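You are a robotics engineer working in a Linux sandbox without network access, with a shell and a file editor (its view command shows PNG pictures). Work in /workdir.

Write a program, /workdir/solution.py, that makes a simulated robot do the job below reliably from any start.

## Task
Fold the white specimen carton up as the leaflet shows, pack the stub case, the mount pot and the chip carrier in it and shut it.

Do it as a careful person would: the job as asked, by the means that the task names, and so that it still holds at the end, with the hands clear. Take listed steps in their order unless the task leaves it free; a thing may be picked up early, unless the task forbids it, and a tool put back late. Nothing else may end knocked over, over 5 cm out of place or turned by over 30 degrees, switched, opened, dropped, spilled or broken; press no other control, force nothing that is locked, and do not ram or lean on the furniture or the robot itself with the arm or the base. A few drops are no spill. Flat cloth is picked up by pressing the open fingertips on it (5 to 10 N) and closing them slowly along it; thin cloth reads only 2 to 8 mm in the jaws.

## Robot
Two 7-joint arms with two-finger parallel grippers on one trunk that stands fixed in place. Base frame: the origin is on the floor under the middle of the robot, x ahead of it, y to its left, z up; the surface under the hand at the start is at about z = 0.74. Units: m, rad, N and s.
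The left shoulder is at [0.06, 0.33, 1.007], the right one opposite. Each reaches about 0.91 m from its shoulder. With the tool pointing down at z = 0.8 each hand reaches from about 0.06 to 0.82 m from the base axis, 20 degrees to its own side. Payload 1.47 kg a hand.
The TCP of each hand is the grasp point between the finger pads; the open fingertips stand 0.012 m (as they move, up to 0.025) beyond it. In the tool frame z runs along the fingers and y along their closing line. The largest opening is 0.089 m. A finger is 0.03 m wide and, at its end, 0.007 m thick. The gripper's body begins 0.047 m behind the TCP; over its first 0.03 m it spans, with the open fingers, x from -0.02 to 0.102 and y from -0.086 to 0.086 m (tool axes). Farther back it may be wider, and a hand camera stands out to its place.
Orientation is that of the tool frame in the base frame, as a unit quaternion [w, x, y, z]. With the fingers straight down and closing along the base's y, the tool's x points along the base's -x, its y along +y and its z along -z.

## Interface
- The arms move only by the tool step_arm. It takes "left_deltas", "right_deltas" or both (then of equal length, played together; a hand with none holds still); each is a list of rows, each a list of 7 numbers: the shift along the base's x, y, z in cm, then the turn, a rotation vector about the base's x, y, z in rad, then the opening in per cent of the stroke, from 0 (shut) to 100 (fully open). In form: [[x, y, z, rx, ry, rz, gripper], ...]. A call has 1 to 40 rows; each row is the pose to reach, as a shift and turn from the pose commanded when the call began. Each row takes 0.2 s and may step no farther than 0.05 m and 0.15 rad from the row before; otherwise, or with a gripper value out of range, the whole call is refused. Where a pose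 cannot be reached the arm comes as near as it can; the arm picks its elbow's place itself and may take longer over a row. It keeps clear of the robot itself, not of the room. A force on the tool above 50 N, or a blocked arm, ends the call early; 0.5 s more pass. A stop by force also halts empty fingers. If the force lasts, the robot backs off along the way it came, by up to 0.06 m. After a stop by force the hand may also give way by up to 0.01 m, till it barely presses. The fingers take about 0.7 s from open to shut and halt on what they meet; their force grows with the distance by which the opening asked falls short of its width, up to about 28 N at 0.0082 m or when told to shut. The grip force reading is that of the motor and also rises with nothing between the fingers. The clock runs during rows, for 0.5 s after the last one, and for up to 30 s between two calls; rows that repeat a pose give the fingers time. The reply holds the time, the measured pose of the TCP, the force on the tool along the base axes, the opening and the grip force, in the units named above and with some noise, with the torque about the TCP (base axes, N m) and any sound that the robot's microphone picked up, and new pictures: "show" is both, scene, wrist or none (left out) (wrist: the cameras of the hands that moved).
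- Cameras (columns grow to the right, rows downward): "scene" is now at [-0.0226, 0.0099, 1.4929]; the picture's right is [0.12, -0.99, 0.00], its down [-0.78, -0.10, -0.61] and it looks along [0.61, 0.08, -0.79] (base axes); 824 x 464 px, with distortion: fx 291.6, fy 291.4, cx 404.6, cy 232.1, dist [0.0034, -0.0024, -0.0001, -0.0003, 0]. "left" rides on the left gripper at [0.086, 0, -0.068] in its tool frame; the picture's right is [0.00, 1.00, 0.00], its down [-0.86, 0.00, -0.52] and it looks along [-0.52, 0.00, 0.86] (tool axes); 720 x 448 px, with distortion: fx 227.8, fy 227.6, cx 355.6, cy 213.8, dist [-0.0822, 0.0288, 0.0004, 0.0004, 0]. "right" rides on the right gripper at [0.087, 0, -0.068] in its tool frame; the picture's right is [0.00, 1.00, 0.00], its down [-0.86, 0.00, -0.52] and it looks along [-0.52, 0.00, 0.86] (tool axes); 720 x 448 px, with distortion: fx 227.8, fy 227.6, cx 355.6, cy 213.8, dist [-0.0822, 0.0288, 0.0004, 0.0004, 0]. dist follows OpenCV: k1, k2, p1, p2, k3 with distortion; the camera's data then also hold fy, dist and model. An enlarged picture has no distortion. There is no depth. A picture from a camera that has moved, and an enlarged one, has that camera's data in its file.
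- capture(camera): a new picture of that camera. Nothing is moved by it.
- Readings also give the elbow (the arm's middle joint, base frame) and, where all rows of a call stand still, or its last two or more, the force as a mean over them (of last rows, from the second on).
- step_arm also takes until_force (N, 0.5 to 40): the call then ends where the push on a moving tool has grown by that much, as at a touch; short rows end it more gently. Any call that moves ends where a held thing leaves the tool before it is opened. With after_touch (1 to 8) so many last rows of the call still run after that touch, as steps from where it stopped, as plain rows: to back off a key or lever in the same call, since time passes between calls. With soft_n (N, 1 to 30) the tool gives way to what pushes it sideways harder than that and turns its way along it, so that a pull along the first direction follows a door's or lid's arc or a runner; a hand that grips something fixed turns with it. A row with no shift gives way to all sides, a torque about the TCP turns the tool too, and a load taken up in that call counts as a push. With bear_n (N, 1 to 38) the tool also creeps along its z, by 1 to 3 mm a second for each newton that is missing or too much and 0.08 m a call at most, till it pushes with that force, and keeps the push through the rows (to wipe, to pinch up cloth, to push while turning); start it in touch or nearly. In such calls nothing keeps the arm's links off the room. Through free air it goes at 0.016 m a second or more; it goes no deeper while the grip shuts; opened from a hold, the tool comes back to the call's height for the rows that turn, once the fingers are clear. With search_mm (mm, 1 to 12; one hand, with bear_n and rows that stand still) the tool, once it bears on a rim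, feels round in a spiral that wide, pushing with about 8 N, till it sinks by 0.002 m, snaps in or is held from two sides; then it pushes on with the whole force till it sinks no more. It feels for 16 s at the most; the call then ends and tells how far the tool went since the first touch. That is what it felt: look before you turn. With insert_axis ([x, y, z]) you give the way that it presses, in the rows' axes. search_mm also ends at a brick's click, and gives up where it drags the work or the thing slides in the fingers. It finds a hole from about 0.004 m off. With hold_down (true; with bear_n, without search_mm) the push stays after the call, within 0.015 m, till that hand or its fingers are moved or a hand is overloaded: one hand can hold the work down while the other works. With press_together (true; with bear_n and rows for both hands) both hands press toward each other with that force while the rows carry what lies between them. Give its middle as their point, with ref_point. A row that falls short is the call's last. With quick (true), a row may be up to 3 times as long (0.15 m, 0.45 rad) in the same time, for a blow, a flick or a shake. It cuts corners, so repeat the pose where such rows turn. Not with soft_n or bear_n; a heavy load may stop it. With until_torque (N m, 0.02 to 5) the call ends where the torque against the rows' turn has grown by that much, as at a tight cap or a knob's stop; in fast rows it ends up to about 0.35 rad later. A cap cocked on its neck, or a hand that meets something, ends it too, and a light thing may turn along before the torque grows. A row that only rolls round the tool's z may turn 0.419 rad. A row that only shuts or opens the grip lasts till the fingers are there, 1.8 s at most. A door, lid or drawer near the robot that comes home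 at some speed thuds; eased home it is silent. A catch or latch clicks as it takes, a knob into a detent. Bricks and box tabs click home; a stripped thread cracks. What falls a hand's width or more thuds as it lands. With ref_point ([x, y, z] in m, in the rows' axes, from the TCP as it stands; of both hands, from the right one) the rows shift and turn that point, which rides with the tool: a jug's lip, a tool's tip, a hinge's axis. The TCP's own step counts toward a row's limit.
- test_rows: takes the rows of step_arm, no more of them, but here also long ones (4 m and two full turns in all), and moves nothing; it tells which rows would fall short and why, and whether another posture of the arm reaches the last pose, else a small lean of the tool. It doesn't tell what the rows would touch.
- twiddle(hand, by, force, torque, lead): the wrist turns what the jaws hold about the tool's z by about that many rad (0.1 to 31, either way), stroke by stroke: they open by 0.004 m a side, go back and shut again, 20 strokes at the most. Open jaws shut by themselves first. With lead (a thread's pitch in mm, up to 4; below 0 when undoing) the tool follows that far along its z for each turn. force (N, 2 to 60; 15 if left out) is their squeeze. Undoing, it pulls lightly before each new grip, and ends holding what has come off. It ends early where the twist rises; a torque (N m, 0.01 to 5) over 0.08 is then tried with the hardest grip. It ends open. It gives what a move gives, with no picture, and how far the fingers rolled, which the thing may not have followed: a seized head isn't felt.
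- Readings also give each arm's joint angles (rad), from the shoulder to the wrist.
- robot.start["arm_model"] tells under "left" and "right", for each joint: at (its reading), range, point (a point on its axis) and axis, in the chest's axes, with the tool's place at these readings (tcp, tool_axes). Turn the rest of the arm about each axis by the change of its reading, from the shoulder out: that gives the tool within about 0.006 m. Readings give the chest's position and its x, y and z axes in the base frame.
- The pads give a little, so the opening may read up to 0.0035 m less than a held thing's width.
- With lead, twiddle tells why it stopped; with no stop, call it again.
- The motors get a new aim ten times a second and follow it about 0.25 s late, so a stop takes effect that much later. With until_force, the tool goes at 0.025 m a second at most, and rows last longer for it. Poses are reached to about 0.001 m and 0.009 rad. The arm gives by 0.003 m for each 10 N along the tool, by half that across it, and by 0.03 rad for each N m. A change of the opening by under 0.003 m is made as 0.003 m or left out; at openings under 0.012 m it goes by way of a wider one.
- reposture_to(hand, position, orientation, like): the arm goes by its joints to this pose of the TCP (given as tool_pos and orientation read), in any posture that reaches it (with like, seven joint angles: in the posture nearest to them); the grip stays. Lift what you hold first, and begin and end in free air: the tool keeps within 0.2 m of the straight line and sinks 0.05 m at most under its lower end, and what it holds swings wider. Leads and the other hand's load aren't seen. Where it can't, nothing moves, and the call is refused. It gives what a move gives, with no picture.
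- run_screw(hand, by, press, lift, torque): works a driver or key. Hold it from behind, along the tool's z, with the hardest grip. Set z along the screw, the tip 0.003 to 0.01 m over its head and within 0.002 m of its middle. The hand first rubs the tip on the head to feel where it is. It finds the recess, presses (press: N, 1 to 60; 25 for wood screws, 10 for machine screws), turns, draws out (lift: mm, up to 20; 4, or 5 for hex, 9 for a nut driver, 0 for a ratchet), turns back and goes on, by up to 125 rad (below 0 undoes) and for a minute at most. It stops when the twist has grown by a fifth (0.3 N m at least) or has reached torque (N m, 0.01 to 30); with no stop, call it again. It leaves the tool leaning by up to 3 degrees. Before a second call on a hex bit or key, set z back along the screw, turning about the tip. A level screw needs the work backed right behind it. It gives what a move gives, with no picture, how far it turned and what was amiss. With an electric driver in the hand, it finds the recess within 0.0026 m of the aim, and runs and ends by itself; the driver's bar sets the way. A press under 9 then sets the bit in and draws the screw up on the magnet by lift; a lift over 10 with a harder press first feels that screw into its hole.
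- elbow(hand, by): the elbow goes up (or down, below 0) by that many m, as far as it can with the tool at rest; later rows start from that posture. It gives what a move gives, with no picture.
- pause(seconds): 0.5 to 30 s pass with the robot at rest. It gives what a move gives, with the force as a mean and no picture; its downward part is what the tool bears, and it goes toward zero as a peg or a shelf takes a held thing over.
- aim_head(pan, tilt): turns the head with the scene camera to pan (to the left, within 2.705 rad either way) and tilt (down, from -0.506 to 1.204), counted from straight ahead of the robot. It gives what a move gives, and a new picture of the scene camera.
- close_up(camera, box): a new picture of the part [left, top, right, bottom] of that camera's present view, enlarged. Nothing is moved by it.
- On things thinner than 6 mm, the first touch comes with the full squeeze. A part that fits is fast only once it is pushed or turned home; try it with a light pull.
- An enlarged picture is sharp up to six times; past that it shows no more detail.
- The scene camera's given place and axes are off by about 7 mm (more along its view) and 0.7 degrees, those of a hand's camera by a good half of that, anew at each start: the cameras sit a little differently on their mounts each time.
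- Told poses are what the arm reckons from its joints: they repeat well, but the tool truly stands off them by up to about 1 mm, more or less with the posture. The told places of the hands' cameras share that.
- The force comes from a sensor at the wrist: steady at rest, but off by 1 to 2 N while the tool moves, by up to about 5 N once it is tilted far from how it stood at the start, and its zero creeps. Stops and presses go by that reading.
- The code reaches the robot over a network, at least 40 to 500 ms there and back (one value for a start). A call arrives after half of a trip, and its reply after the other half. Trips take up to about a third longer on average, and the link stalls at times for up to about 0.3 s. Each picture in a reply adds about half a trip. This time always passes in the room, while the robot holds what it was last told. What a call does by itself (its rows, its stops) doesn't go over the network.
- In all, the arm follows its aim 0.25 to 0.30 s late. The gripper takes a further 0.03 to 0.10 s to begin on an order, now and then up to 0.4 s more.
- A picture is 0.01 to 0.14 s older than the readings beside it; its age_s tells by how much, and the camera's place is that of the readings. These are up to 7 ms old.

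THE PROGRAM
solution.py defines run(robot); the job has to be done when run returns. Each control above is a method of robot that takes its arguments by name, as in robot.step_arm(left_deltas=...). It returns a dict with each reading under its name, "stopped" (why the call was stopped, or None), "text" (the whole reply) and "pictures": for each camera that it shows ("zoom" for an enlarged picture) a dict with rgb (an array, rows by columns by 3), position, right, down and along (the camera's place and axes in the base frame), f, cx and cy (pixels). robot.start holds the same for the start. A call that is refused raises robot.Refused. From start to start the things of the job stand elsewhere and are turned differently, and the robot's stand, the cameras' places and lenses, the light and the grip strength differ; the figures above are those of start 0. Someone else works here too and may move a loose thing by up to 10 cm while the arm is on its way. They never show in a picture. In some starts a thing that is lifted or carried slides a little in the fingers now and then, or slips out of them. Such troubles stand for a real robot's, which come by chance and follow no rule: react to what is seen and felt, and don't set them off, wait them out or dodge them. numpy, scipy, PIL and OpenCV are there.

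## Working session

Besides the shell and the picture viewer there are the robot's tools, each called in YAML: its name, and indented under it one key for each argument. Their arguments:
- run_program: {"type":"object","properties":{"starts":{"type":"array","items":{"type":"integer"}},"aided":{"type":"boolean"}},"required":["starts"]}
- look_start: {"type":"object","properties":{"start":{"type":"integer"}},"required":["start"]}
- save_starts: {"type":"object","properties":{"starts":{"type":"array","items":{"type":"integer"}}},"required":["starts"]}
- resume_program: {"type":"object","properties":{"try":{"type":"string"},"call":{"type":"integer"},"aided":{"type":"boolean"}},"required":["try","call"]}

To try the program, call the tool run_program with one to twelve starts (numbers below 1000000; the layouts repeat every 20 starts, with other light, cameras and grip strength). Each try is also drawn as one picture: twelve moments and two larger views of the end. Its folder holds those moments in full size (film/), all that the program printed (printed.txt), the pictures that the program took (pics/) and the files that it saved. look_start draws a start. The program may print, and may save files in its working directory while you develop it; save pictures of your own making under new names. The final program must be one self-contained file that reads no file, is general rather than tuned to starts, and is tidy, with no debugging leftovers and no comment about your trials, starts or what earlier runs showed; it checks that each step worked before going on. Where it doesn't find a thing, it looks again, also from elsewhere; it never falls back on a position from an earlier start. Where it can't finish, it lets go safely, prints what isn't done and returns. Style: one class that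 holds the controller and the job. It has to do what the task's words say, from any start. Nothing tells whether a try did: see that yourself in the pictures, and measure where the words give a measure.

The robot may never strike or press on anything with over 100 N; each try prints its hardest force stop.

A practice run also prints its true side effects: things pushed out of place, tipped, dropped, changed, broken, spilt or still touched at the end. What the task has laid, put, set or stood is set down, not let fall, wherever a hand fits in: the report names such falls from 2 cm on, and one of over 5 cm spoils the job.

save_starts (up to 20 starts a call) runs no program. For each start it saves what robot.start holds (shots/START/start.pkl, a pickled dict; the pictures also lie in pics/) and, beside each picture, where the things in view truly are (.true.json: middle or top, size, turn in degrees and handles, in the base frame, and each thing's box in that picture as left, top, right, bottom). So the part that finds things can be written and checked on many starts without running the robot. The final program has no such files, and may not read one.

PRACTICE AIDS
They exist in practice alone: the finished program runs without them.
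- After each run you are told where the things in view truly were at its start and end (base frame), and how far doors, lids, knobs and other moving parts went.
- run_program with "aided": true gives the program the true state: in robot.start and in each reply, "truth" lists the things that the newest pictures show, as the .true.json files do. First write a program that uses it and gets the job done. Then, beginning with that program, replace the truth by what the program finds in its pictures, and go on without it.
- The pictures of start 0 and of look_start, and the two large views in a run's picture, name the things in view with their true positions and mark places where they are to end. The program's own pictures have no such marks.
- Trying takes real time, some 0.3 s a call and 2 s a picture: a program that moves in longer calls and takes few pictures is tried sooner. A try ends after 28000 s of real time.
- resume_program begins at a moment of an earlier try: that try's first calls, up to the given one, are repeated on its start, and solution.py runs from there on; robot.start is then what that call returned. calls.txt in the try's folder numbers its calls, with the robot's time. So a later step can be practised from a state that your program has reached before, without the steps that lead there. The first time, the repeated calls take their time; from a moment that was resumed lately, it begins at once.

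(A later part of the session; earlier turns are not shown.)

```bash
cd /workdir/src; cat a_head.py a_model.py b_ctrl.py
```

```text
"""Fold the specimen carton, pack three items in it and shut it.

Lengths are in mm and angles in degrees. The carton's frame has its origin on the table under
the middle of the carton's base, y toward the lid, z up and x toward the far side wall.
"""
from itertools import product

import cv2
import numpy as np
from scipy.optimize import least_squares
from scipy.spatial.transform import Rotation

LEFT, RIGHT = 'left', 'right'
OTHER = {LEFT: RIGHT, RIGHT: LEFT}
SIDE = {LEFT: 1, RIGHT: -1}
UP = np.array([0.0, 0.0, 1.0])
FAR, NEAR, BACK, FRONT = (1, 0), (-1, 0), (0, 1), (0, -1)
EASY = {LEFT: FRONT, RIGHT: BACK}  # where each hand's camera points with a relaxed wrist
STROKE = 89.0
CARD = 3.0
GRIP = 7.0  # height of the fingertips over an item's bottom

# Half the thickness of the shut fingers (second row) at heights above their tip (first row).
FINGERS = np.array([[0, 8.9, 9, 42, 50, 58, 62, 65], [6, 6, 13, 13, 19, 33, 50, 56]])


def turn(axis, degrees):
    return Rotation.from_rotvec(np.radians(degrees) * np.asarray(axis, float)).as_matrix()


def point(xy, z=0.0):
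    return np.array([xy[0], xy[1], z], float)


def sincos(degrees):
    return np.sin(np.radians(degrees)), np.cos(np.radians(degrees))


def tool(camera, lean=(0, 0)):
    """Fingers down, the camera toward `camera`, the wrist leaning by `lean` toward x and y."""
    x = point(camera) / np.hypot(*camera)
    return turn([-lean[1], lean[0], 0], 1) @ np.column_stack([x, np.cross(-UP, x), -UP])


class Failed(Exception):
    """A step of the job could not be done."""


def mirrored(half):
    return half + [(-x, y) for x, y in reversed(half)]


def rim(outline):
    """Points every 4 mm round an outline, the same a little farther along it, and a little outside it."""
    rows = []
    for start, end in zip(np.array(outline), np.roll(outline, -1, axis=0)):
        length = np.linalg.norm(end - start)
        dx, dy = (end - start) / length
        count = max(1, round(length / 4))
        for x, y in start + np.outer(np.arange(0.5, count) / count, end - start):
            rows.append([(x, y, 0), (x + dx, y + dy, 0), (x + dy, y - dx, 0)])
    return np.swapaxes(rows, 0, 1)


# The blank's panels, parents first: parent, a point of the hinge, the way the panel runs from it, outline.
PANELS = {
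    'base': (None, (0, 0), BACK, mirrored([(81.5, -81.7), (81.5, 81.7)])),
    'front': ('base', (0, -81.7), FRONT, mirrored([(83.6, -130), (83.6, -81.7)])),
    'top': ('front', (0, -130), FRONT, mirrored([(79.5, -136), (79.5, -130)])),
    'inner': ('top', (0, -136), FRONT, mirrored([(27, -183.6), (30, -186.5), (60, -186.5), (63, -183.6),
                                                 (76.4, -183.6), (79.2, -136)])),
    'back': ('base', (0, 81.7), BACK, mirrored([(81.8, 81.7), (81.8, 130)])),
    'lid': ('back', (0, 130), BACK, mirrored([(77.7, 130), (77.7, 283)])),
    'flap': ('lid', (0, 283), BACK, mirrored([(72.3, 283), (60.7, 322)])),
}
for _side, _sign in (('far', 1), ('near', -1)):
    for _name, _parent, (_x, _y), _out, _outline in (
            ('side', 'base', (81.5, 0), (_sign, 0), [(81.5, -78), (130.4, -78), (130.4, 78), (81.5, 78)]),
            ('front ear', _side + ' side', (106, -78), FRONT,
             [(85.2, -139), (118.6, -139), (128.3, -118.5), (128.3, -78), (85.2, -78)]),
            ('back ear', _side + ' side', (106, 78), BACK,
             [(85, 78), (128, 78), (128, 113), (118.2, 133), (85, 133)]),
            ('wing', 'lid', (77, 220), (_sign, 0),
             [(77.7, 135.3), (85, 137), (92, 141.3), (101, 150.8), (110, 164.5), (117.2, 179.5), (117.2, 259.8),
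              (77.7, 275.7)])):
        PANELS[f'{_side} {_name}'] = (_parent, (_sign * _x, _y), _out,
                                      [(_sign * x, y) for x, y in _outline[::_sign]])
RIMS = {name: rim(panel[3]) for name, panel in PANELS.items()}

# How a flap is folded: its length, the hand that folds it, that hand's camera side and its lean at the end, the
# angle it is bent to and the one it then rests at, and the other hand's spot, camera side and lean as it holds.
# The wings rest square, to drop in by themselves; the lid's flap stays springy, to keep the lid shut.
FLAPS = {'far side': (49, RIGHT, BACK, 0, 148, 70, (-49.5, 0), FRONT, (-12, 25)),
         'near side': (49, LEFT, FRONT, 20, 148, 70, (49.5, 0), BACK, (0, -25)),
         'far wing': (40, LEFT, FRONT, 0, 182, 90, (-66, 220), BACK, (-15, -20)),
         'near wing': (40, RIGHT, BACK, 25, 182, 90, (55, 220), FRONT, (0, 25)),
         'flap': (39, LEFT, FAR, 25, 148, 69, (0, 142), FAR, (0, -8))}

# Things to pack, in order: half length, half width, height, corner radius, and their place in the carton.
ITEMS = {'stub case': (36, 22, 20, 3, (-34, 2)), 'mount pot': (21, 21, 21, 21, (34, 30)),
         'chip carrier': (22, 22, 18, 3, (34, -26))}
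COMPASS = np.array([(np.cos(angle), np.sin(angle)) for angle in np.radians(np.arange(5, 360, 10))])

# The part of the base frame's x and y that is mapped: corner, size and cell.
MAP = np.array([-150, -750]), (1300, 1500), 4

# Points of the carton that have to lie on the table; edges that are lifted, and so have to lie well on it or well
# over its rim; and points round the carton where the fingers need room.
BEARING = np.array([(-100, -78), (-100, 78), (-90, 220), (0, 335), (0, -200)])
LIFTED = np.array([(-130, -15), (-130, 15), (-117, 205), (-117, 235)])
WORK_ROOM = np.array([(140, y) for y in range(-139, 140, 20)] + [(161, y) for y in (-15, 0, 15)]
                     + [(147, y) for y in (205, 220, 235)]
                     + [(117, 180), (117, 260), (78, 283), (60, 322), (0, 355), (0, -215), (80, -184)])

# Corners of the gripper's body, its camera and its drive, from the fingertips along the tool's axes.
HULL = np.array([(x, sign * y, -height) for sign in (1, -1)
                 for x, y, height in ((-20, 86, 67), (25, 86, 67), (108, 25, 83), (-65, 35, 107))])


class CartonJob:
    def __init__(self, robot):
        self.robot = robot
        self.reply = robot.start
        self.arms = robot.start['arm_model']
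        self.chest = np.array(robot.start['chest position'])
        self.aim = {}  # per hand: commanded position, rotation and opening
        self.pressing = {}  # per hand that holds the work down: its sideways correction
        for hand in (LEFT, RIGHT):
            self.aim[hand] = (None, None, min(STROKE, 1000 * self.reply[hand + '_grip_width']))
            self.sync(hand)
        self.origin = np.array([0.0, 0.0, 740.0])
        self.yaw = 0.0
        self.angles = dict.fromkeys(PANELS, 0.0)
        self.loose = set()  # folds whose angle is not held by anything
        self.mounts = {camera: np.zeros(6) for camera in ('scene', LEFT, RIGHT)}
        self.last = {}  # per camera: its latest whole picture
        self.places = {}  # per item: x, y and turn where it was last seen
        self.support = self.room = None
        self.clicks = 0

    # ------------------------------------------------------------------ frames and readings

    @property
    def axes(self):
        return turn(UP, self.yaw)

    def to_world(self, local):
        return self.origin + np.asarray(local, float) @ self.axes.T

    def to_carton(self, world):
        return (np.asarray(world, float) - self.origin) @ self.axes

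    def measured(self, hand):
        w, x, y, z = self.reply[hand + '_orientation']
        return 1000 * np.array(self.reply[hand + '_tool_pos']), Rotation.from_quat([x, y, z, w]).as_matrix()

    def opening(self, hand):
        return 1000 * self.reply[hand + '_grip_width']

    def force(self, hand):
        return np.array(self.reply[hand + '_ft_force']) @ self.axes

    @staticmethod
    def finger_length(opening):
        return 25 - 12 * (opening / STROKE) ** 2

    def tip(self, hand):
        position, rotation = self.measured(hand)
        return self.to_carton(position + rotation[:, 2] * self.finger_length(self.opening(hand)))

    def pose(self, tip, rotation, opening=0.0):
        """The hand's pose that puts the fingertips' middle at `tip`, given in the carton's frame."""
        rotation = self.axes @ rotation
        return self.to_world(tip) - rotation[:, 2] * self.finger_length(opening), rotation, opening

    def shifted(self, hand, shift=(0, 0, 0), opening=None):
        position, rotation, now = self.aim[hand]
        return position + self.axes @ shift, rotation, now if opening is None else opening

    def sync(self, hand):
        self.aim[hand] = (*self.measured(hand), self.aim[hand][2])

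    def call(self, control, **arguments):
        reply = getattr(self.robot, control)(**arguments)
        if 'left_tool_pos' in reply:
            self.reply = reply
        self.clicks += sum(line.count('click') for line in reply['text'].split('\n') if 'heard' in line)
        return reply

    # ------------------------------------------------------------------ moving

    def rows(self, hand, way, step):
        rows = []
        position, rotation, opening = self.aim[hand]
        for goal in way:
            spin = Rotation.from_matrix(goal[1] @ rotation.T).as_rotvec(degrees=True)
            count = max(1, int(np.ceil(max(np.linalg.norm(goal[0] - position) / step,
                                           np.linalg.norm(spin) / 7.5) - 1e-6)))
            rows += [(position + u * (goal[0] - position), turn(spin, u) @ rotation,
                      opening + u * (goal[2] - opening)) for u in np.arange(1, count + 1) / count]
            position, rotation, opening = goal
        return rows

    def move_both(self, ways, step=40.0, **options):
        """Take each hand through its poses. Returns why the motion stopped early, or None."""
        rows = {hand: self.rows(hand, way, step) for hand, way in ways.items()}
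        count = max(map(len, rows.values()))
        rows = {hand: way + way[-1:] * (count - len(way)) for hand, way in rows.items()}
        done = 0
        while done < count:
            deltas = {}
            for hand, way in rows.items():
                start, facing, _ = self.aim[hand]
                deltas[hand + '_deltas'] = [
                    [*((position - start) / 10).tolist(),
                     *Rotation.from_matrix(rotation @ facing.T).as_rotvec().tolist(),
                     float(np.clip(100 * opening / STROKE, 0, 100))]
                    for position, rotation, opening in way[done:done + 40]]
            reply = self.call('step_arm', **deltas, **options)
            stop = reply['stopped']
            for hand, way in rows.items():
                self.aim[hand] = way[done:done + 40][-1]
                if stop or 'bear_n' in options:
                    self.sync(hand)
            if stop and 'left the tool' in stop:
                done += max(0, int(stop.split('row ')[1].split()[0]) - 1)
            elif stop:
                return stop
            elif 'out of reach' in reply['text'] and any(
                    np.linalg.norm(self.measured(hand)[0] - self.aim[hand][0]) > 15 for hand in rows):
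                raise Failed('a pose is out of reach')
            else:
                done += 40
        return None

    def move(self, hand, way, step=40.0, **options):
        return self.move_both({hand: way}, step, **options)

    def stay(self, hand, rows):
        return [self.aim[hand]] * rows

    def kinematics(self, hand, joints):
        """The tool's position (m), rotation and Jacobian at these joint angles."""
        arm = self.arms[hand]
        axes = np.array(arm['axis'])
        turns = Rotation.from_rotvec(axes * (joints - arm['at'])[:, None]).as_matrix()
        rotation, shift = np.eye(3), np.zeros(3)
        points, directions = [], []
        for pivot, axis, spin in zip(np.array(arm['point']) + self.chest, axes, turns):
            points.append(rotation @ pivot + shift)
            directions.append(rotation @ axis)
            shift = shift + rotation @ (pivot - spin @ pivot)
            rotation = rotation @ spin
        position = rotation @ (arm['tcp'] + self.chest) + shift
        jacobian = np.vstack([np.cross(directions, position - np.array(points)).T, np.transpose(directions)])
        return position, rotation @ np.transpose(arm['tool_axes']), jacobian

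    def posture(self, hand, pose):
        """Joint angles for a pose with the elbow up, and how far (mm) they fall short of it."""
        arm = self.arms[hand]
        low, high = np.transpose(arm['range'])
        goal = pose[0] / 1000
        away = goal - self.chest - arm['point'][0]
        weights = np.array([1, 1, 1, 0.3, 0.3, 0.3])
        found = []
        for roll in (-2, 0, 2):
            joints = np.array([np.arctan2(away[1], away[0]) * arm['axis'][0][2], 0.4, 0, 1.6, 0, 1.2, roll])
            for count in range(40):
                position, rotation, jacobian = self.kinematics(hand, joints)
                error = weights * np.r_[goal - position, Rotation.from_matrix(pose[1] @ rotation.T).as_rotvec()]
                jacobian = jacobian * weights[:, None]
                inverse = jacobian.T @ np.linalg.inv(jacobian @ jacobian.T + 1e-4 * np.eye(6))
                wish = np.clip(low + 0.4 - joints, 0, None) - np.clip(joints - high + 0.4, 0, None)
                wish[2] -= joints[2] * (count < 30)
                change = inverse @ error + 0.3 * (wish - inverse @ jacobian @ wish)
                joints = np.clip(joints + change / max(1, np.abs(change).max() / 0.3), low + 0.03, high - 0.03)
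            short = 1000 * np.linalg.norm(error)
            found.append((short + 0.1 * abs(joints[6]) + 0.1 * abs(joints[2]), short, joints))
        _, short, joints = min(found, key=lambda entry: entry[0])
        return joints, short

    def reaches(self, hand, pose):
        """Whether the arm reaches a pose and the air above it with a little to spare."""
        away = point(pose[0] - 1000 * (self.chest + self.arms[hand]['point'][0]))
        return self.posture(hand, (pose[0] + 6 * away / np.linalg.norm(away) + 100 * UP, pose[1]))[1] < 1

    def reposture(self, hand, pose):
        x, y, z, w = Rotation.from_matrix(pose[1]).as_quat().tolist()
        try:
            self.call('reposture_to', hand=hand, position=(pose[0] / 1000).tolist(), orientation=[w, x, y, z],
                      like=self.posture(hand, pose)[0].tolist())
        except self.robot.Refused:
            return False
        self.sync(hand)
        return True

    def travel(self, hand, xy, rotation, opening=0.0, z=110.0):
        """Rise, then go through free air to a point over the work, ending with the elbow up."""
        goal = self.pose(point(xy, z), rotation, opening)
        rise = self.origin[2] + 135 - self.aim[hand][0][2]
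        if rise > 2:
            self.move(hand, [self.shifted(hand, UP * rise)])
        if not self.reposture(hand, goal):
            self.reposture(hand, (1000 * np.array([0.42, 0.2 * SIDE[hand], 0.98]), goal[1]))
            if not self.reposture(hand, goal):
                raise Failed('the arm finds no way')
        if np.linalg.norm(self.aim[hand][0] - goal[0]) > 2 or abs(opening - self.aim[hand][2]) > 1:
            self.move(hand, [goal])
        self.aim[hand] = goal

    def parked(self, hand):
        return np.linalg.norm(self.to_world(self.tip(hand)) - [330, 370 * SIDE[hand], self.origin[2] + 180]) < 30

    def park(self, *hands):
        for hand in hands or (LEFT, RIGHT):
            if not self.parked(hand):
                self.travel(hand, self.to_carton([330, 370 * SIDE[hand], 0]), self.axes.T @ tool(EASY[hand]),
                            self.aim[hand][2], 180)

    def press(self, hand, way, force):
        self.pressing.setdefault(hand, np.zeros(3))
        self.move(hand, way, step=2, bear_n=force, hold_down=True, insert_axis=[0, 0, -1])

    def hold(self, hand, xy, rotation, forces, opening=0.0, z=CARD, bias=(0, 0)):
        """Come down on the carton and keep it pressed to the table without pushing it aside."""
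        self.move(hand, [self.pose(point(xy, z + 12), rotation, opening)])
        rest = self.force(hand)
        self.move(hand, [self.pose(point(xy, z - 6), rotation, opening)], until_force=2)
        for force in np.atleast_1d(forces).tolist():
            self.press(hand, self.stay(hand, 4), force)
            correction = point((self.force(hand) - rest)[:2] + bias) / 1.5
            self.pressing[hand] += correction
            self.press(hand, [self.shifted(hand, correction)] * 3, force)

    def release(self, hand, rise=55.0):
        back = 16 * UP - self.pressing.pop(hand, np.zeros(3))
        self.move(hand, [self.shifted(hand, back), self.shifted(hand, back + rise * UP)], step=8)
        self.sync(hand)
```

```bash
cd /workdir/src; cat c_see.py
```

```text
    # ------------------------------------------------------------------ pictures

    def look(self, camera, at=None):
        """A picture, enlarged round the points `at` if given, with maps of the table's wood and of white card."""
        if at is None:
            view = self.call('capture', camera=camera)['pictures'][camera]
        else:
            pixels = self.project(self.last[camera], at)
            size = np.array(self.last[camera]['red'].shape[::-1])
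            half = size / 2 * np.clip((np.ptp(pixels, axis=0) / size).max(), 0.2, 0.9)
            middle = np.clip((pixels.min(0) + pixels.max(0)) / 2, half + 1, size - half - 1)
            box = np.r_[middle - half, middle + half].astype(int).tolist()
            view = self.call('close_up', camera=camera, box=box)['pictures']['zoom']
        rgb = cv2.GaussianBlur(view['rgb'].astype(np.float32), (0, 0), 0.7)
        red, green, blue = np.moveaxis(rgb, -1, 0)
        ratio = cv2.blur(blue, (5, 5)) / cv2.blur(red + 1, (5, 5))
        wood = float(np.percentile(ratio[red > 50], 7 if at is None else 20))
        table = (abs(ratio / wood - 1.02) < 0.15) & (red > 40) & (abs(green / (red + 1) / wood ** 0.45 - 1) < 0.15)
        view = {'fy': view['f'], 'dist': np.zeros(5), **view, 'camera': camera, 'rgb': rgb, 'red': red.copy(),
                'wood': wood, 'table': np.float32(table), 'card': np.maximum(blue / wood - red, 0) / 0.48}
        if at is None:
            self.last[camera] = view
        return view

    def camera_frame(self, view):
        """The camera's place and axes, corrected for how it really sits on its mount."""
        mount = self.mounts[view['camera']]
        axes = np.array([view['right'], view['down'], view['along']])
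        shift, spin = mount.reshape(2, 3) @ (np.eye(3) if view['camera'] == 'scene' else axes)
        return 1000 * np.array(view['position']) + shift, axes @ turn(spin, 1)

    def project(self, view, world):
        eye, axes = self.camera_frame(view)
        x, y, depth = np.moveaxis((world - eye) @ axes.T, -1, 0)
        x, y = np.array([x, y]) / np.maximum(depth, np.hypot(x, y) / 4)
        k1, k2, p1, p2, _ = view['dist']
        r2 = x * x + y * y
        scale = 1 + k1 * r2 + k2 * r2 * r2 + 2 * p1 * y + 2 * p2 * x
        return np.stack([view['cx'] + view['f'] * (x * scale + p2 * r2),
                         view['cy'] + view['fy'] * (y * scale + p1 * r2)], -1)

    @staticmethod
    def sample(image, pixels):
        return cv2.remap(image, pixels.astype(np.float32), None, cv2.INTER_LINEAR, borderValue=0)

    def top_view(self, view, image, corner, size, step, z=0.0):
        """The image as it lies on the level `z` above the table; rows run along the base's x."""
        grid = np.moveaxis(np.mgrid[0:size[0]:step, 0:size[1]:step, 0:1][..., 0], 0, -1)
        return self.sample(image, self.project(view, grid + point(corner, self.origin[2] + z)))

    # ------------------------------------------------------------------ the carton in pictures

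    def frames(self):
        """For each panel, the rotation and shift from the flat blank to where it is now."""
        frames = {None: (self.axes, self.origin)}
        for name, (parent, hinge, out, _) in PANELS.items():
            rotation, shift = frames[parent]
            if self.angles[name]:
                bend, hinge = turn([out[1], -out[0], 0], self.angles[name]), point(hinge, CARD / 2)
                rotation, shift = rotation @ bend, shift + rotation @ (hinge - bend @ hinge)
            frames[name] = rotation, shift
        return frames

    def outline(self, view, names=PANELS):
        """Points round the panels' faces that are turned to the camera, and points just beyond them."""
        frames, eye = self.frames(), self.camera_frame(view)[0]
        found = []
        for name in names:
            rotation, shift = frames[name]
            face = CARD * UP * ((eye - shift) @ rotation[:, 2] > CARD / 2)
            found.append((RIMS[name] + face) @ rotation.T + shift)
        return np.concatenate(found, axis=1)

    def profiles(self, view, points, reach):
        """Across each outline point: its pixel, the way out, and how clearly card ends at each offset."""
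        pixels, along, beyond = self.project(view, points)
        normals = (along - pixels)[:, ::-1] * [1, -1]
        normals *= np.sign(((beyond - pixels) * normals).sum(1))[:, None]
        normals /= np.linalg.norm(normals, axis=1)[:, None] + 1e-9
        lines = pixels[:, None] + np.arange(-reach - 2, reach + 3)[:, None] * normals[:, None]
        card, red = self.sample(view['card'], lines), self.sample(view['red'], lines)
        inside, outside = card[:, :-4], card[:, 4:]
        steps = (inside - outside) / (inside + 8) * (inside > np.maximum(0.6 * red[:, :-4], 30))
        lit = self.sample(view['red'], pixels[:, None] + (reach + np.array([[3], [6], [9]])) * normals[:, None])
        return pixels, normals, steps * (lit.max(1, keepdims=True) > 0.35 * inside), card[:, 1:-3] - card[:, 3:-1]

    def edges(self, view, reach):
        """Match the model's visible edges in a picture. Also returns how many of them could be expected."""
        points = self.outline(view)
        pixels, normals, steps, slopes = self.profiles(view, points, reach)
        owner = np.repeat(np.arange(1, len(PANELS) + 1), [RIMS[name].shape[1] for name in PANELS])
        eye = self.camera_frame(view)[0]
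        drawn = np.zeros(view['card'].shape, np.uint8)
        for index in sorted(set(owner), key=lambda index: (
                points[0, owner == index, 2].max() > self.origin[2] + 15,
                -np.linalg.norm(points[0, owner == index].mean(0) - eye))):
            cv2.fillPoly(drawn, [np.round(pixels[owner == index]).astype(np.int32)], int(index))
        inner, outer = (cv2.remap(drawn, (pixels + offset * normals)[None].astype(np.float32), None,
                                  cv2.INTER_NEAREST)[0] for offset in (-1.5, 4))
        usable = (inner == owner) & ((outer == 0) | (points[0, :, 2] > self.origin[2] + 15))
        strength = slopes * (steps > 0.45) / (1 + (np.arange(-reach, reach + 1) / reach) ** 2)
        best = np.clip(strength.argmax(1), 1, 2 * reach - 1)
        before, peak, after = (slopes[np.arange(len(best)), best + shift] for shift in (-1, 0, 1))
        offsets = best - reach + 0.5 * (after - before) / np.maximum(2 * peak - before - after, 1e-3)
        matched = usable & (strength.max(1) > 0) & (peak >= np.maximum(before, after))
        expected = usable & (outer == 0) & (self.sample(view['table'], (pixels + 5 * normals)[None])[0] > 0.9)
        return np.flatnonzero(matched), (pixels + offsets[:, None] * normals)[matched], normals[matched], expected

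    def fit(self, views, reaches=(12, 6, 3, 2), cameras=(), freedom=30.0):
        """Adjust the carton's place, its loose folds and these cameras' mounts to the pictures; tell how well."""
        loose = sorted(self.loose)
        start = np.concatenate([self.origin[:2], [self.yaw], [self.angles[name] for name in loose]]
                               + [self.mounts[camera] for camera in cameras])
        spread = np.array([freedom, freedom, freedom / 3] + [8] * len(loose) + [5, 5, 5, 0.5, 0.5, 0.5] * len(cameras))

        def misses(change, matches):
            state = start + spread * change
            self.origin[:2], self.yaw = state[:2], state[2]
            self.angles.update(zip(loose, state[3:]))
            self.mounts.update(zip(cameras, state[3 + len(loose):].reshape(-1, 6)))
            return [((self.project(view, self.outline(view)[0, index]) - targets) * normals).sum(1)
                    for view, (index, targets, normals, _) in zip(views, matches)]

        change = np.zeros(len(start))
        for reach in reaches:
            matches = [self.edges(view, reach) for view in views]
            for _ in range(3):
                errors = np.concatenate(misses(change, matches))
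                slopes = np.transpose([(np.concatenate(misses(change + 0.002 * unit, matches)) - errors) / 0.002
                                       for unit in np.eye(len(start))])
                weighted = slopes.T * 0.3 / (1 + (errors / (0.25 * reach)) ** 2)
                change = change - np.linalg.solve(weighted @ slopes + np.eye(len(start)), weighted @ errors + change)
            misses(change, matches)
        return self.agreement(views)

    def agreement(self, views):
        """The share of the outline against the table that is seen where the model has it, across or along."""
        found, wanted = np.zeros(2), np.zeros(2)
        for view in views:
            points = self.outline(view)
            index, targets, normals, expected = self.edges(view, 8)
            errors = np.abs(((self.project(view, points[0, index]) - targets) * normals).sum(1))
            slack = np.maximum(1.5, 3 * view['f'] / np.linalg.norm(points[0, index] - self.camera_frame(view)[0], axis=1))
            ways = np.abs((points[1] - points[0]) @ self.axes[:, :2]) > 0.7
            found += ways[index[(errors < slack) & expected[index]]].sum(0)
            wanted += ways[expected].sum(0)
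        self.debug = found, wanted
        return (found / np.maximum(wanted, 15)).min()

    def fold_angle(self, views, name):
        """Try the whole range of one fold against the pictures and keep the angle that fits best."""
        scores = {}
        for angle in range(-10, 125):
            self.angles[name] = float(angle)
            scores[angle] = sum(np.clip(self.profiles(view, self.outline(view, [name]), 0)[2], 0, None).sum()
                                for view in views)
        self.angles[name] = float(max(scores, key=scores.get))
        return self.angles[name]

    def search(self, view):
        """Slide and turn the carton's silhouette over a top view of the whole work place."""
        (corner, _, step), half = MAP, 88
        card = self.top_view(view, np.clip(view['card'] / (view['red'] + 25), 0.3, 0.75), *MAP)
        eye, best = self.camera_frame(view)[0], (-np.inf,)
        for self.yaw in range(-180, 180, 3):
            shape = np.zeros((2 * half + 1, 2 * half + 1), np.float32)
            for name in PANELS:
                rays = self.outline(view, [name])[0] - eye
                ground = eye + rays * (self.origin[2] - eye[2]) / rays[:, 2:] - self.origin
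                cv2.fillPoly(shape, [np.round(ground[:, 1::-1] / step + half).astype(np.int32)], 1)
            ring = cv2.dilate(shape, np.ones((11, 11))) - shape
            _, score, _, (column, row) = cv2.minMaxLoc(
                cv2.matchTemplate(card, shape / shape.sum() - ring / ring.sum(), cv2.TM_CCORR))
            best = max(best, (score, self.yaw, row + half, column + half))
        self.yaw, self.origin[:2] = best[1], corner + step * np.array(best[2:])

    def locate(self, reaches=(12, 6, 3, 2)):
        """Find the carton again, from the head and from the hands that are over it."""
        views = [self.look(hand) for hand in (LEFT, RIGHT) if not self.parked(hand)] + [self.look('scene')]
        before = self.origin.copy(), self.yaw, dict(self.angles)
        if self.fit(views, reaches) < 0.4:
            self.origin, self.yaw, self.angles = before
            raise Failed('the carton is not where it was')

    # ------------------------------------------------------------------ the table and the items in pictures

    def map_table(self, view):
        """Map how far each place lies inside the table's edge, and how far from what else stands on it."""
        red = self.top_view(view, view['red'], *MAP)
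        wood = self.top_view(view, view['table'], *MAP) > 0.5
        wood &= red > 0.62 * np.percentile(red[wood], 85)
        wood = cv2.morphologyEx(wood.astype(np.uint8), cv2.MORPH_OPEN, np.ones((3, 3)))
        _, labels, sizes, _ = cv2.connectedComponentsWithStats(wood)
        table = np.zeros_like(wood)
        corners = cv2.boxPoints(cv2.minAreaRect(cv2.findNonZero(np.uint8(wood & (sizes[labels, 4] > 1000)))))
        cv2.fillConvexPoly(table, np.round(corners).astype(np.int32), 1)
        shapes = [self.outline(view, [name])[0] for name in PANELS]
        shapes += [np.vstack([self.footprint(name, place, z=self.origin[2] + z) for z in (0, ITEMS[name][2])])
                   for name, place in self.places.items()]
        drawn = np.zeros_like(view['red'])
        for shape in shapes:
            cv2.fillConvexPoly(drawn, cv2.convexHull(np.round(self.project(view, shape)).astype(np.int32)), 1)
        known = cv2.dilate(self.top_view(view, drawn, *MAP), np.ones((7, 7))) > 0.5
        things = np.uint8(cv2.erode(table, np.ones((21, 21))) & (1 - wood) & ~known)
        things = cv2.morphologyEx(things, cv2.MORPH_OPEN, np.ones((7, 7)))
        middle = cv2.erode(table, np.ones((75, 75)))  # grown again with round corners, as corners may be cut off
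        outside, self.room = (MAP[2] * cv2.distanceTransform(1 - mask, cv2.DIST_L2, 5) for mask in (middle, things))
        self.support = 37 * MAP[2] - outside

    def on_map(self, chart, world):
        cells = (np.asarray(world)[..., 1::-1] - MAP[0][::-1]) / MAP[2]
        return self.sample(chart, cells.reshape(len(cells), -1, 2)).reshape(cells.shape[:-1])

    def clearance(self, world, but=None):
        """How far these points are from the items and from what else stands on the table."""
        room = self.on_map(self.room, world)
        for name, place in self.places.items():
            if name != but:
                half_length, half_width, _, radius, _ = ITEMS[name]
                local = np.abs((world[..., :2] - place[:2]) @ turn(UP, place[2])[:2, :2])
                beyond = np.maximum(local - [half_length - radius, half_width - radius], 0)
                room = np.minimum(room, np.linalg.norm(beyond, axis=-1) - radius)
        return room

    @staticmethod
    def footprint(name, place, margin=0.0, z=0.0):
        """Points round an item that stands at x, y and turn."""
        half_length, half_width, _, radius, _ = ITEMS[name]
        points = np.sign(COMPASS) * [half_length - radius, half_width - radius] + (radius + margin) * COMPASS
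        return point(place, z) + points @ turn(UP, place[2])[:, :2].T

    def spot(self, view, name, near=None):
        """Note an item's x, y and turn in the base frame, from the outline of its colour. Tells if it is seen."""
        red, green, blue = np.moveaxis(view['rgb'] / [1, view['wood'] ** 0.45, view['wood']], -1, 0)
        colour = {'stub case': (blue > 2 * red + 10) & (blue > 1.4 * green),
                  'mount pot': (blue < 0.7 * red - 5) & (green > 0.85 * red) & (green < 1.3 * red),
                  'chip carrier': (green > 1.5 * red + 5) & (green > 1.05 * blue)}[name]
        corner, size = (np.array([150, -650]), (850, 1150)) if near is None else (near[:2] - 170, (340, 340))
        height = ITEMS[name][2]
        mask = np.uint8(self.top_view(view, np.float32(colour), corner, size, 1, height / 2) > 0.4)
        mask = cv2.morphologyEx(mask, cv2.MORPH_CLOSE, np.ones((9, 9)))
        eye = self.camera_frame(view)[0] - self.origin[2] * UP
        blur = 0.6 + 0.7 * eye[2] / view['f']

        def misses(place, extent):
            rays = self.footprint(name, place, place[3])[:, :2] - eye[:2]
            seen = np.vstack([eye[:2] + rays * (eye[2] - height / 2) / (eye[2] - z) for z in (0, height)])
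            return np.r_[(seen @ COMPASS.T).max(0) - extent, 3 * (place[3] + blur)]

        fits = []
        for contour in cv2.findContours(mask, cv2.RETR_EXTERNAL, cv2.CHAIN_APPROX_SIMPLE)[0]:
            hull = cv2.convexHull(contour)
            if 900 < cv2.contourArea(hull) < 9000:
                hull = corner + hull[:, 0, ::-1]
                fits += [least_squares(misses, [*hull.mean(0), yaw, 0], args=((hull @ COMPASS.T).max(0),),
                                       x_scale=[1, 1, 2, 1]) for yaw in (10, 55, 100, 145)]
        best = min(fits, key=lambda fit: fit.cost, default=None)
        self.debug = [(fit.x, np.sqrt(np.mean(fit.fun ** 2))) for fit in fits]
        if best is None or np.sqrt(np.mean(best.fun ** 2)) > 1 + blur:
            return False
        self.places[name] = best.x[:3]
        return True
```

```bash
cd /workdir/src; cat d_fold.py
```

```text
    # ------------------------------------------------------------------ single flaps

    def lift_edge(self, hand, hinge, out, length, rotation, top=50):
        """Push on a flat flap's edge and carry it up along its arc, so that it rests raised."""
        hinge, out = point(hinge), point(out)

        def beside(radius, z):
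            return self.pose(hinge + out * (radius + 6) + UP * z, rotation)

        push = dict(bear_n=14, insert_axis=(-self.axes @ out).tolist())
        arc = [length * (UP * s - out * (1 - c)) for s, c in zip(*sincos(np.linspace(0, top, 21)[1:]))]
        for _ in range(3):
            self.move(hand, [beside(length + 5, 45), beside(length + 5, 8)])
            touched = self.move(hand, [beside(length + 5, -5)], until_force=2)
            z = self.tip(hand)[2] - 2.5 if touched else -3.5
            self.move(hand, [beside(length + 5, z), beside(length - 2, z)], step=2.5)
            self.move(hand, self.stay(hand, 3), **push)
            self.move(hand, [self.shifted(hand, shift) for shift in arc], **push)
            if (self.tip(hand) - hinge) @ out > length / 4:
                self.move(hand, [self.shifted(hand, 30 * out)], step=10)
                self.sync(hand)
                return
            self.note('slid over')
        raise Failed("the finger slides over the card's edge")

    def crease(self, hand, hinge, out, length, camera, angle, lean=0):
        """Bend a raised flap over to `angle` and let it spring back slowly."""
        hinge, out = point(hinge), point(out)

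        def behind(now):
            s, c = sincos(now)
            radius = length - np.interp(now, [0.75 * angle, 0.88 * angle], [21, 13])
            tilt = np.interp(now, [70, 115], [0, lean])
            z = max(2, length * s - 19.5) if now <= 90 else 1.5 + radius * s - 1.5 * c
            along = np.linspace(0, length, 200)
            height = 1.5 + along * s - 1.5 * c - z
            gaps = along * c + 1.5 * s + np.interp(height, *FINGERS) - height * sincos(tilt)[0]
            reach = radius * c + 6 if now > 135 else gaps[height >= 0].max()
            return self.pose(hinge + out * reach + UP * z, tool(camera, tilt * out))

        way = [self.pose(hinge + out * (length + 17) + UP * z, tool(camera)) for z in (25, 2.5)]
        self.move(hand, way + [behind(now) for now in np.r_[np.arange(18, angle, 6), angle, angle]], step=10)
        self.note(' deep')
        rest = 0.55 * min(angle, 172) - 10
        self.move(hand, [behind(now) for now in np.r_[np.arange(angle, rest + 20, -6), np.arange(rest + 20, rest - 12, -2)]])
        self.note(' eased')
        self.move(hand, [self.shifted(hand, 8 * out), self.shifted(hand, 12 * out + 60 * UP)], step=20)

    def confirm(self, name, rest, slack):
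        """See that a fold has taken: that it rests no more than `slack` below the angle `rest`."""
        self.loose.add(name)
        if self.fold_angle([self.look(hand) for hand in (LEFT, RIGHT)], name) < rest - slack:
            raise Failed(f'the {name} rests at {self.angles[name]:.0f} degrees')

    def fold_flap(self, name):
        """One hand holds the carton down while the other folds the flap."""
        length, hand, camera, lean, angle, rest, spot, *holding = FLAPS[name]
        (_, hinge, out, _), holder, holding = PANELS[name], OTHER[hand], tool(*holding)
        self.park(hand)
        self.travel(holder, spot, holding)
        self.travel(hand, np.add(hinge, np.multiply(out, length + 10)), tool(camera))
        self.locate()
        self.hold(holder, spot, holding, 30, bias=np.multiply(out, 4))
        self.locate()
        if self.angles[name] < 12:
            self.lift_edge(hand, hinge, out, length, tool(camera))
        self.crease(hand, hinge, out, length, camera, angle, lean)
        self.release(holder)
        self.confirm(name, rest, 14)
        self.note(name)

    # ------------------------------------------------------------------ the tray

    def fold_ear(self, hand, across, along, gap):
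        """One finger sweeps the ear round and pinches it to its wall, which the other finger backs."""
        rotation = tool(EASY[hand])

        def jaws(inner, y, outer, z=10):
            return self.pose([across * (inner + outer) / 2, along * y, z], rotation, outer - inner)

        self.travel(hand, (across * 127, along * 124), rotation)
        self.locate()
        sweep = [(127, 124, 127), (105, 124, 119), (85, 122, 116), (68, 113, 116),
                 (58, 100, 116), (54, 85, 116), (54, 65, 116), (58, 50, 116)]
        self.move(hand, [jaws(*row) for row in sweep], step=12)
        pinch = [(63, 47, 113), (68, 45, 110), (72, 45, 104), (76, 45, 98), (77, 45, 91)] + [(85, 45, 85)] * 4
        self.move(hand, [jaws(min(inner, 85 - gap), y, outer) for inner, y, outer in pinch])
        leave = [(72, 45, 90), (66, 45, 96), (58, 47, 102), (54, 52, 108), (50, 62, 114), (50, 80, 114),
                 (50, 96, 114)]
        self.move(hand, [jaws(min(inner, 85 - gap), y, outer) for inner, y, outer in leave]
                  + [jaws(50, 96, 114, 85)], step=12)
        self.note('ear')

    def fold_ears(self, end):
        hand, along, spot, gap, rest = (RIGHT, -1, (0, 200), 26, 85) if end == 'front' else (LEFT, 1, (0, -160), 8, 94)
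        holder = OTHER[hand]
        self.park(hand)
        self.travel(holder, spot, tool(EASY[holder]), STROKE)
        self.locate()
        self.hold(holder, spot, tool(EASY[holder]), 20, STROKE)
        for side, across in (('far', 1), ('near', -1)):
            if self.angles[f'{side} {end} ear'] < rest - 20:
                self.fold_ear(hand, across, along, gap)
                self.confirm(f'{side} {end} ear', rest, 20)
        self.release(holder)
        self.park(holder)

    def astride(self, y, z, opening=0.0, lean=0.0, x=0.0):
        """The right hand over the front wall, with the tip of its inner finger at y and z."""
        s, c = sincos(lean)
        return self.pose([x, y - opening / 2 * c, z - opening / 2 * s + x / 12],
                         tool(FAR, (x / 3, -lean)), opening)

    def raise_front(self):
        holding = tool(FAR, (0, 25))
        self.travel(LEFT, (0, 45), holding)
        self.travel(RIGHT, (0, -194), tool(FAR))
        self.locate()
        self.hold(LEFT, (0, 45), holding, 30, bias=(0, -2))
        self.locate()
        self.lift_edge(RIGHT, (0, -130), FRONT, 53.5, tool(FAR), top=58)
        under = [(-200, 20), (-200, 2.5), (-190, 2.5), (-184, 10), (-175, 20), (-164, 28), (-154, 36),
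                 (-141, 47), (-126, 58), (-106, 66, 0, 8), (-86, 68, 0, 15), (-70, 66, 0, 20), (-60, 62, 0, 20)]
        self.move(RIGHT, [self.astride(*row) for row in under], step=5.5)
        self.release(LEFT)
        self.note('front up')

    def square_sides(self):
        """Press both back ears down with the open left hand, which pulls the sides upright."""
        rotation = tool(BACK, (0, 6))

        def on_ears(x, z):
            return self.pose([0, 77, z], rotation, min(STROKE, 2 * (x - 6)))

        self.move(LEFT, [self.pose([0, 77, 85], tool(FAR, (0, 25)))]
                  + [self.pose([0, 77, 85], tool(sincos(90 - spin), (0, 25 - 19 * spin / 90)))
                     for spin in (30, 60)] + [self.pose([0, 77, 85], rotation, STROKE)])
        arc = zip(*sincos(np.r_[np.arange(72, 92.1, 2), 92, 92]))
        self.move(LEFT, [on_ears(51, 57)] + [on_ears(81.5 + 42 * c - 44.5 * s, 1 + 42 * s + 44.5 * c) for s, c in arc])
        self.note('squared')

    def roll_over(self):
        """The outer finger goes behind the front wall while the inner one folds the inner wall down."""
        self.move(RIGHT, [self.astride(*row) for row in
                          ((-53, 57, 0, 14), (-49, 50, 0, 7), (-48, 45, 0, 0), (-49, 51, 0, -6), (-50, 54, 0, -12))],
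                  step=4)
        self.note('closed')
        self.move(RIGHT, [self.astride(-50, 54, opening, -12) for opening in range(6, 46, 6)])
        self.note('opened')
        self.move(RIGHT, [self.astride(*row) for row in
                          ((-49, 53, 44, -6), (-49, 52, 44, 0), (-48, 51, 44, 6), (-48, 51, 42, 12),
                           (-48, 50, 41, 18), (-47, 50, 42, 24), (-46, 49, 44, 30))])
        self.note('tilted')
        way = []
        for angle in range(95, 151, 5):
            s, c = sincos(angle)
            lean = np.interp(angle, [95, 120, 150], [30, 25, 12])
            radius = np.interp(angle, [95, 150], [30, 33])
            y = -75.5 + radius * s - 1.5 * c
            way.append(self.astride(y, 50 + radius * c + 1.5 * s, (y + 84) / sincos(lean)[1], lean))
        self.move(RIGHT, way)
        self.note('150')

    def seat_tabs(self):
        """Pinch the inner wall against the front wall, which brings its tabs over their slots."""
        self.move(LEFT, [self.shifted(LEFT, UP * rise, opening) for rise, opening in ((5, 69), (12, 85), (50, 85))],
                  step=5)
        holding = tool(FAR, (0, 28))
        self.move(LEFT, [self.pose([0, 77 + 13 * spin / 90, 85], tool(sincos(spin), (0, 6 + 22 * spin / 90)))
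                         for spin in (30, 60, 90)] + [self.pose([0, 25, 60], holding)])
        self.hold(LEFT, (0, 25), holding, 35)
        self.note('held')
        self.move(RIGHT, [self.astride(*row) for row in
                          ((-57, 15, 29, 6, 20), (-57, 12, 28, 3, 45), (-58, 7, 26, 2, 45), (-61, 6, 23, 1, 45))], step=3)
        self.note('low')
        self.move(RIGHT, [self.astride(y, z, y + 84, 0, 45) for y, z in ((-64, 7), (-67, 9), (-70, 11), (-73, 13))
                          for _ in range(3)] + [self.astride(-78.5, 11, 0, 0, 45)] * 4)
        self.note('pinch %.1f' % self.opening(RIGHT))

    def click_tabs(self):
        """While the right hand keeps its pinch, the left presses on the wall's top."""
        self.release(LEFT)
        self.move(LEFT, [self.pose([-60 * u, 60, 95], tool(sincos(90 + 90 * u), (-10 * u, 28 - 13 * u)))
                         for u in (0, 0.3, 0.6, 1)])
        self.note('turned')
        rotation = tool(FRONT, (-10, 15))
        y = self.tip(RIGHT)[1]
        self.move(LEFT, [self.pose([-60, y, 85], rotation)])
        self.hold(LEFT, (-60, y), rotation, (12, 26), z=54)
        self.note('press %d' % self.clicks)
        for _ in range(4):
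            self.move(RIGHT, [self.shifted(RIGHT, opening=13)] * 3)
            self.note('loose %.1f' % self.opening(RIGHT))
            if self.clicks:
                break
            self.move(RIGHT, [self.shifted(RIGHT, opening=0)] * 5)
            self.note('gap %.1f %d' % (self.opening(RIGHT), self.reply['right_finger_force']))
        self.move(RIGHT, [self.shifted(RIGHT, opening=22)] * 3)
        self.note('free')
        self.release(LEFT, 20)
        self.move(LEFT, [self.pose([-60, 100, 120], rotation)])
        self.move(RIGHT, [self.astride(-58, z, 40, 0, 45) for z in (15, 90)], step=15)
        self.note('clicked %d' % self.clicks)
        if not self.clicks:
            raise Failed('the tabs did not click')

    def fold_front(self):
        self.raise_front()
        self.square_sides()
        self.roll_over()
        self.seat_tabs()
        self.click_tabs()
        locked = {'front': 89.5, 'top': 88, 'inner': 92, 'far side': 89.3, 'near side': 89.3,
                  'far front ear': 90, 'near front ear': 90}
        self.angles.update(locked)
        self.loose -= set(locked)

    # ------------------------------------------------------------------ the lid

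    def on_lid(self, wall, lid, radius, lean):
        """The shut left fingers touching the lid's outside, `radius` from its hinge."""
        s, c = sincos(wall + lid)
        along, normal = np.array([c, s]), np.array([s, -c])
        heights = np.r_[0, np.arange(9, 120.0)]
        s, c = sincos(lean)
        side = np.outer(heights, [s, c]) + np.outer(np.interp(heights, *FINGERS), [-c, s])
        beside = (radius + side @ along <= 154.5) | (heights == 0)
        s, c = sincos(wall)
        tip = [81.7 + 48.3 * c, 1.5 + 48.3 * s] + radius * along + (1.5 - (side @ normal)[beside].min()) * normal
        return self.pose([0, *tip], tool(FAR, (0, lean)))

    def raise_lid(self):
        """Crease the back wall by lifting the lid by its flap, then get under the lid and push it over."""
        lean = 90 - self.angles['flap']
        rotation, holding = tool(FAR, (0, lean)), tool(FAR, (0, -48))
        grip = np.array([0, 283, 1.5]) - 13 * rotation[:, 2]
        above = grip - 90 * rotation[:, 2]
        self.travel(LEFT, above, rotation, 36, above[2])
        self.travel(RIGHT, (0, -76), holding)
        self.locate()
        self.hold(RIGHT, (0, -76), holding, 20, z=55)
        self.locate()
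        self.move(LEFT, [self.pose(grip - 6 * rotation[:, 2], rotation, 36)]
                  + [self.pose(grip, rotation, opening) for opening in (24, 12, 6, 0, 0, 0)])
        hinge = np.array([0, 81.7, 1.5])

        def swung(angle, pull, back=0, opening=0):
            swing = turn([1, 0, 0], angle)
            position, facing, _ = self.pose(hinge + swing @ (grip - hinge + [0, pull, 0]), swing @ rotation)
            return position - back * facing[:, 2], facing, opening

        self.move(LEFT, [swung(angle, 3) for angle in range(0, 61, 3)]
                  + [swung(angle, (angle - 18) / 20) for angle in range(57, 17, -3)])
        self.move(LEFT, [swung(18, 0, 0, 12), swung(18, 0, 0, 22), swung(18, 0, 0, 36), swung(18, 0, 50, 36)], step=15)
        self.note('lid raised')
        round_flap = [(320, 130, 15), (330, 100, 30), (325, 40, 45)]
        self.move(LEFT, [self.pose([0, y, z], tool(FAR, (0, lean))) for y, z, lean in round_flap])
        under = [self.pose([0, y, 7], tool(FAR, (0, 45))) for y in (305, 270)]
        arc = [(12, 0, 135, 45), (20, 0, 135, 45), (27, 3, 135, 45), (35, 8, 135, 45), (44, 14, 130, 45),
               (52, 22, 120, 45), (60, 28, 95, 42), (70, 28, 60, 37), (80, 25, 30, 30), (88, 22, 15, 25)]
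        self.move(LEFT, under + [self.on_lid(*row) for row in arc], step=11)
        self.note('back up')
        over = [(90, 40, 25, 20), (90, 48, 45, 20), (90, 55, 72, 20), (90, 64, 70, 20), (90, 70, 69, 20)]
        self.move(LEFT, [self.on_lid(*row) for row in over], step=5)
        self.note('lid 70')

    def tuck_lid(self):
        """The finger on the front wall rolls upright and so guides the flap in behind that wall."""
        edge = self.to_world([0, -80, 51])
        position, rotation, _ = self.aim[RIGHT]
        rolls = [turn(self.axes[:, 0], -angle) for angle in np.r_[np.linspace(2, 31, 15), 31]]
        self.move(RIGHT, [(edge + roll @ (position - edge), roll @ rotation, 0) for roll in rolls],
                  bear_n=14, hold_down=True, insert_axis=[0, 0, -1])
        self.note('rolled')
        self.move(LEFT, [self.on_lid(90, lid, 68, 20) for lid in (75, 80, 84)], step=3)
        self.note('lid 84')
        self.pressing.pop(RIGHT)
        self.move(RIGHT, [self.shifted(RIGHT, shift) for shift in ((0, -2, 12), (0, -15, 20), (0, -90, 50))], step=8)
        self.move(LEFT, [self.on_lid(90, lid, 66, 20) for lid in (86, 87, 88, 89, 90, 90)])
        self.note('lid 90')
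        self.move(LEFT, [self.shifted(LEFT, 6 * UP), self.shifted(LEFT, 40 * UP)], step=4)


    def shut_lid(self):
        self.raise_lid()
        self.tuck_lid()
        self.park()
        self.angles.update(back=88, lid=92, flap=86)
        self.loose |= {'back', 'lid'}
        self.look('scene')
        view = self.look('scene', self.to_world(list(product((-130, 130), (-130, 230), (0, 190)))))
        top = self.project(view, self.to_world(np.moveaxis(np.mgrid[-65:66:3, -60:66:3, 52:53][..., 0], 0, -1)))
        colours = self.sample(view['rgb'], top).reshape(-1, 3)
        colours /= colours.sum(1, keepdims=True)
        coloured = np.mean(np.abs(colours - np.median(colours, axis=0)).max(1) > 0.06)
        self.note('coloured %.3f' % coloured)
        if coloured > 0.03:
            self.angles.update(back=52, lid=55, flap=69)
            raise Failed('the lid has sprung open')
        if self.fold_angle([view], 'lid') < 87:
            raise Failed('the lid stands ajar')
        self.note('shut')
```

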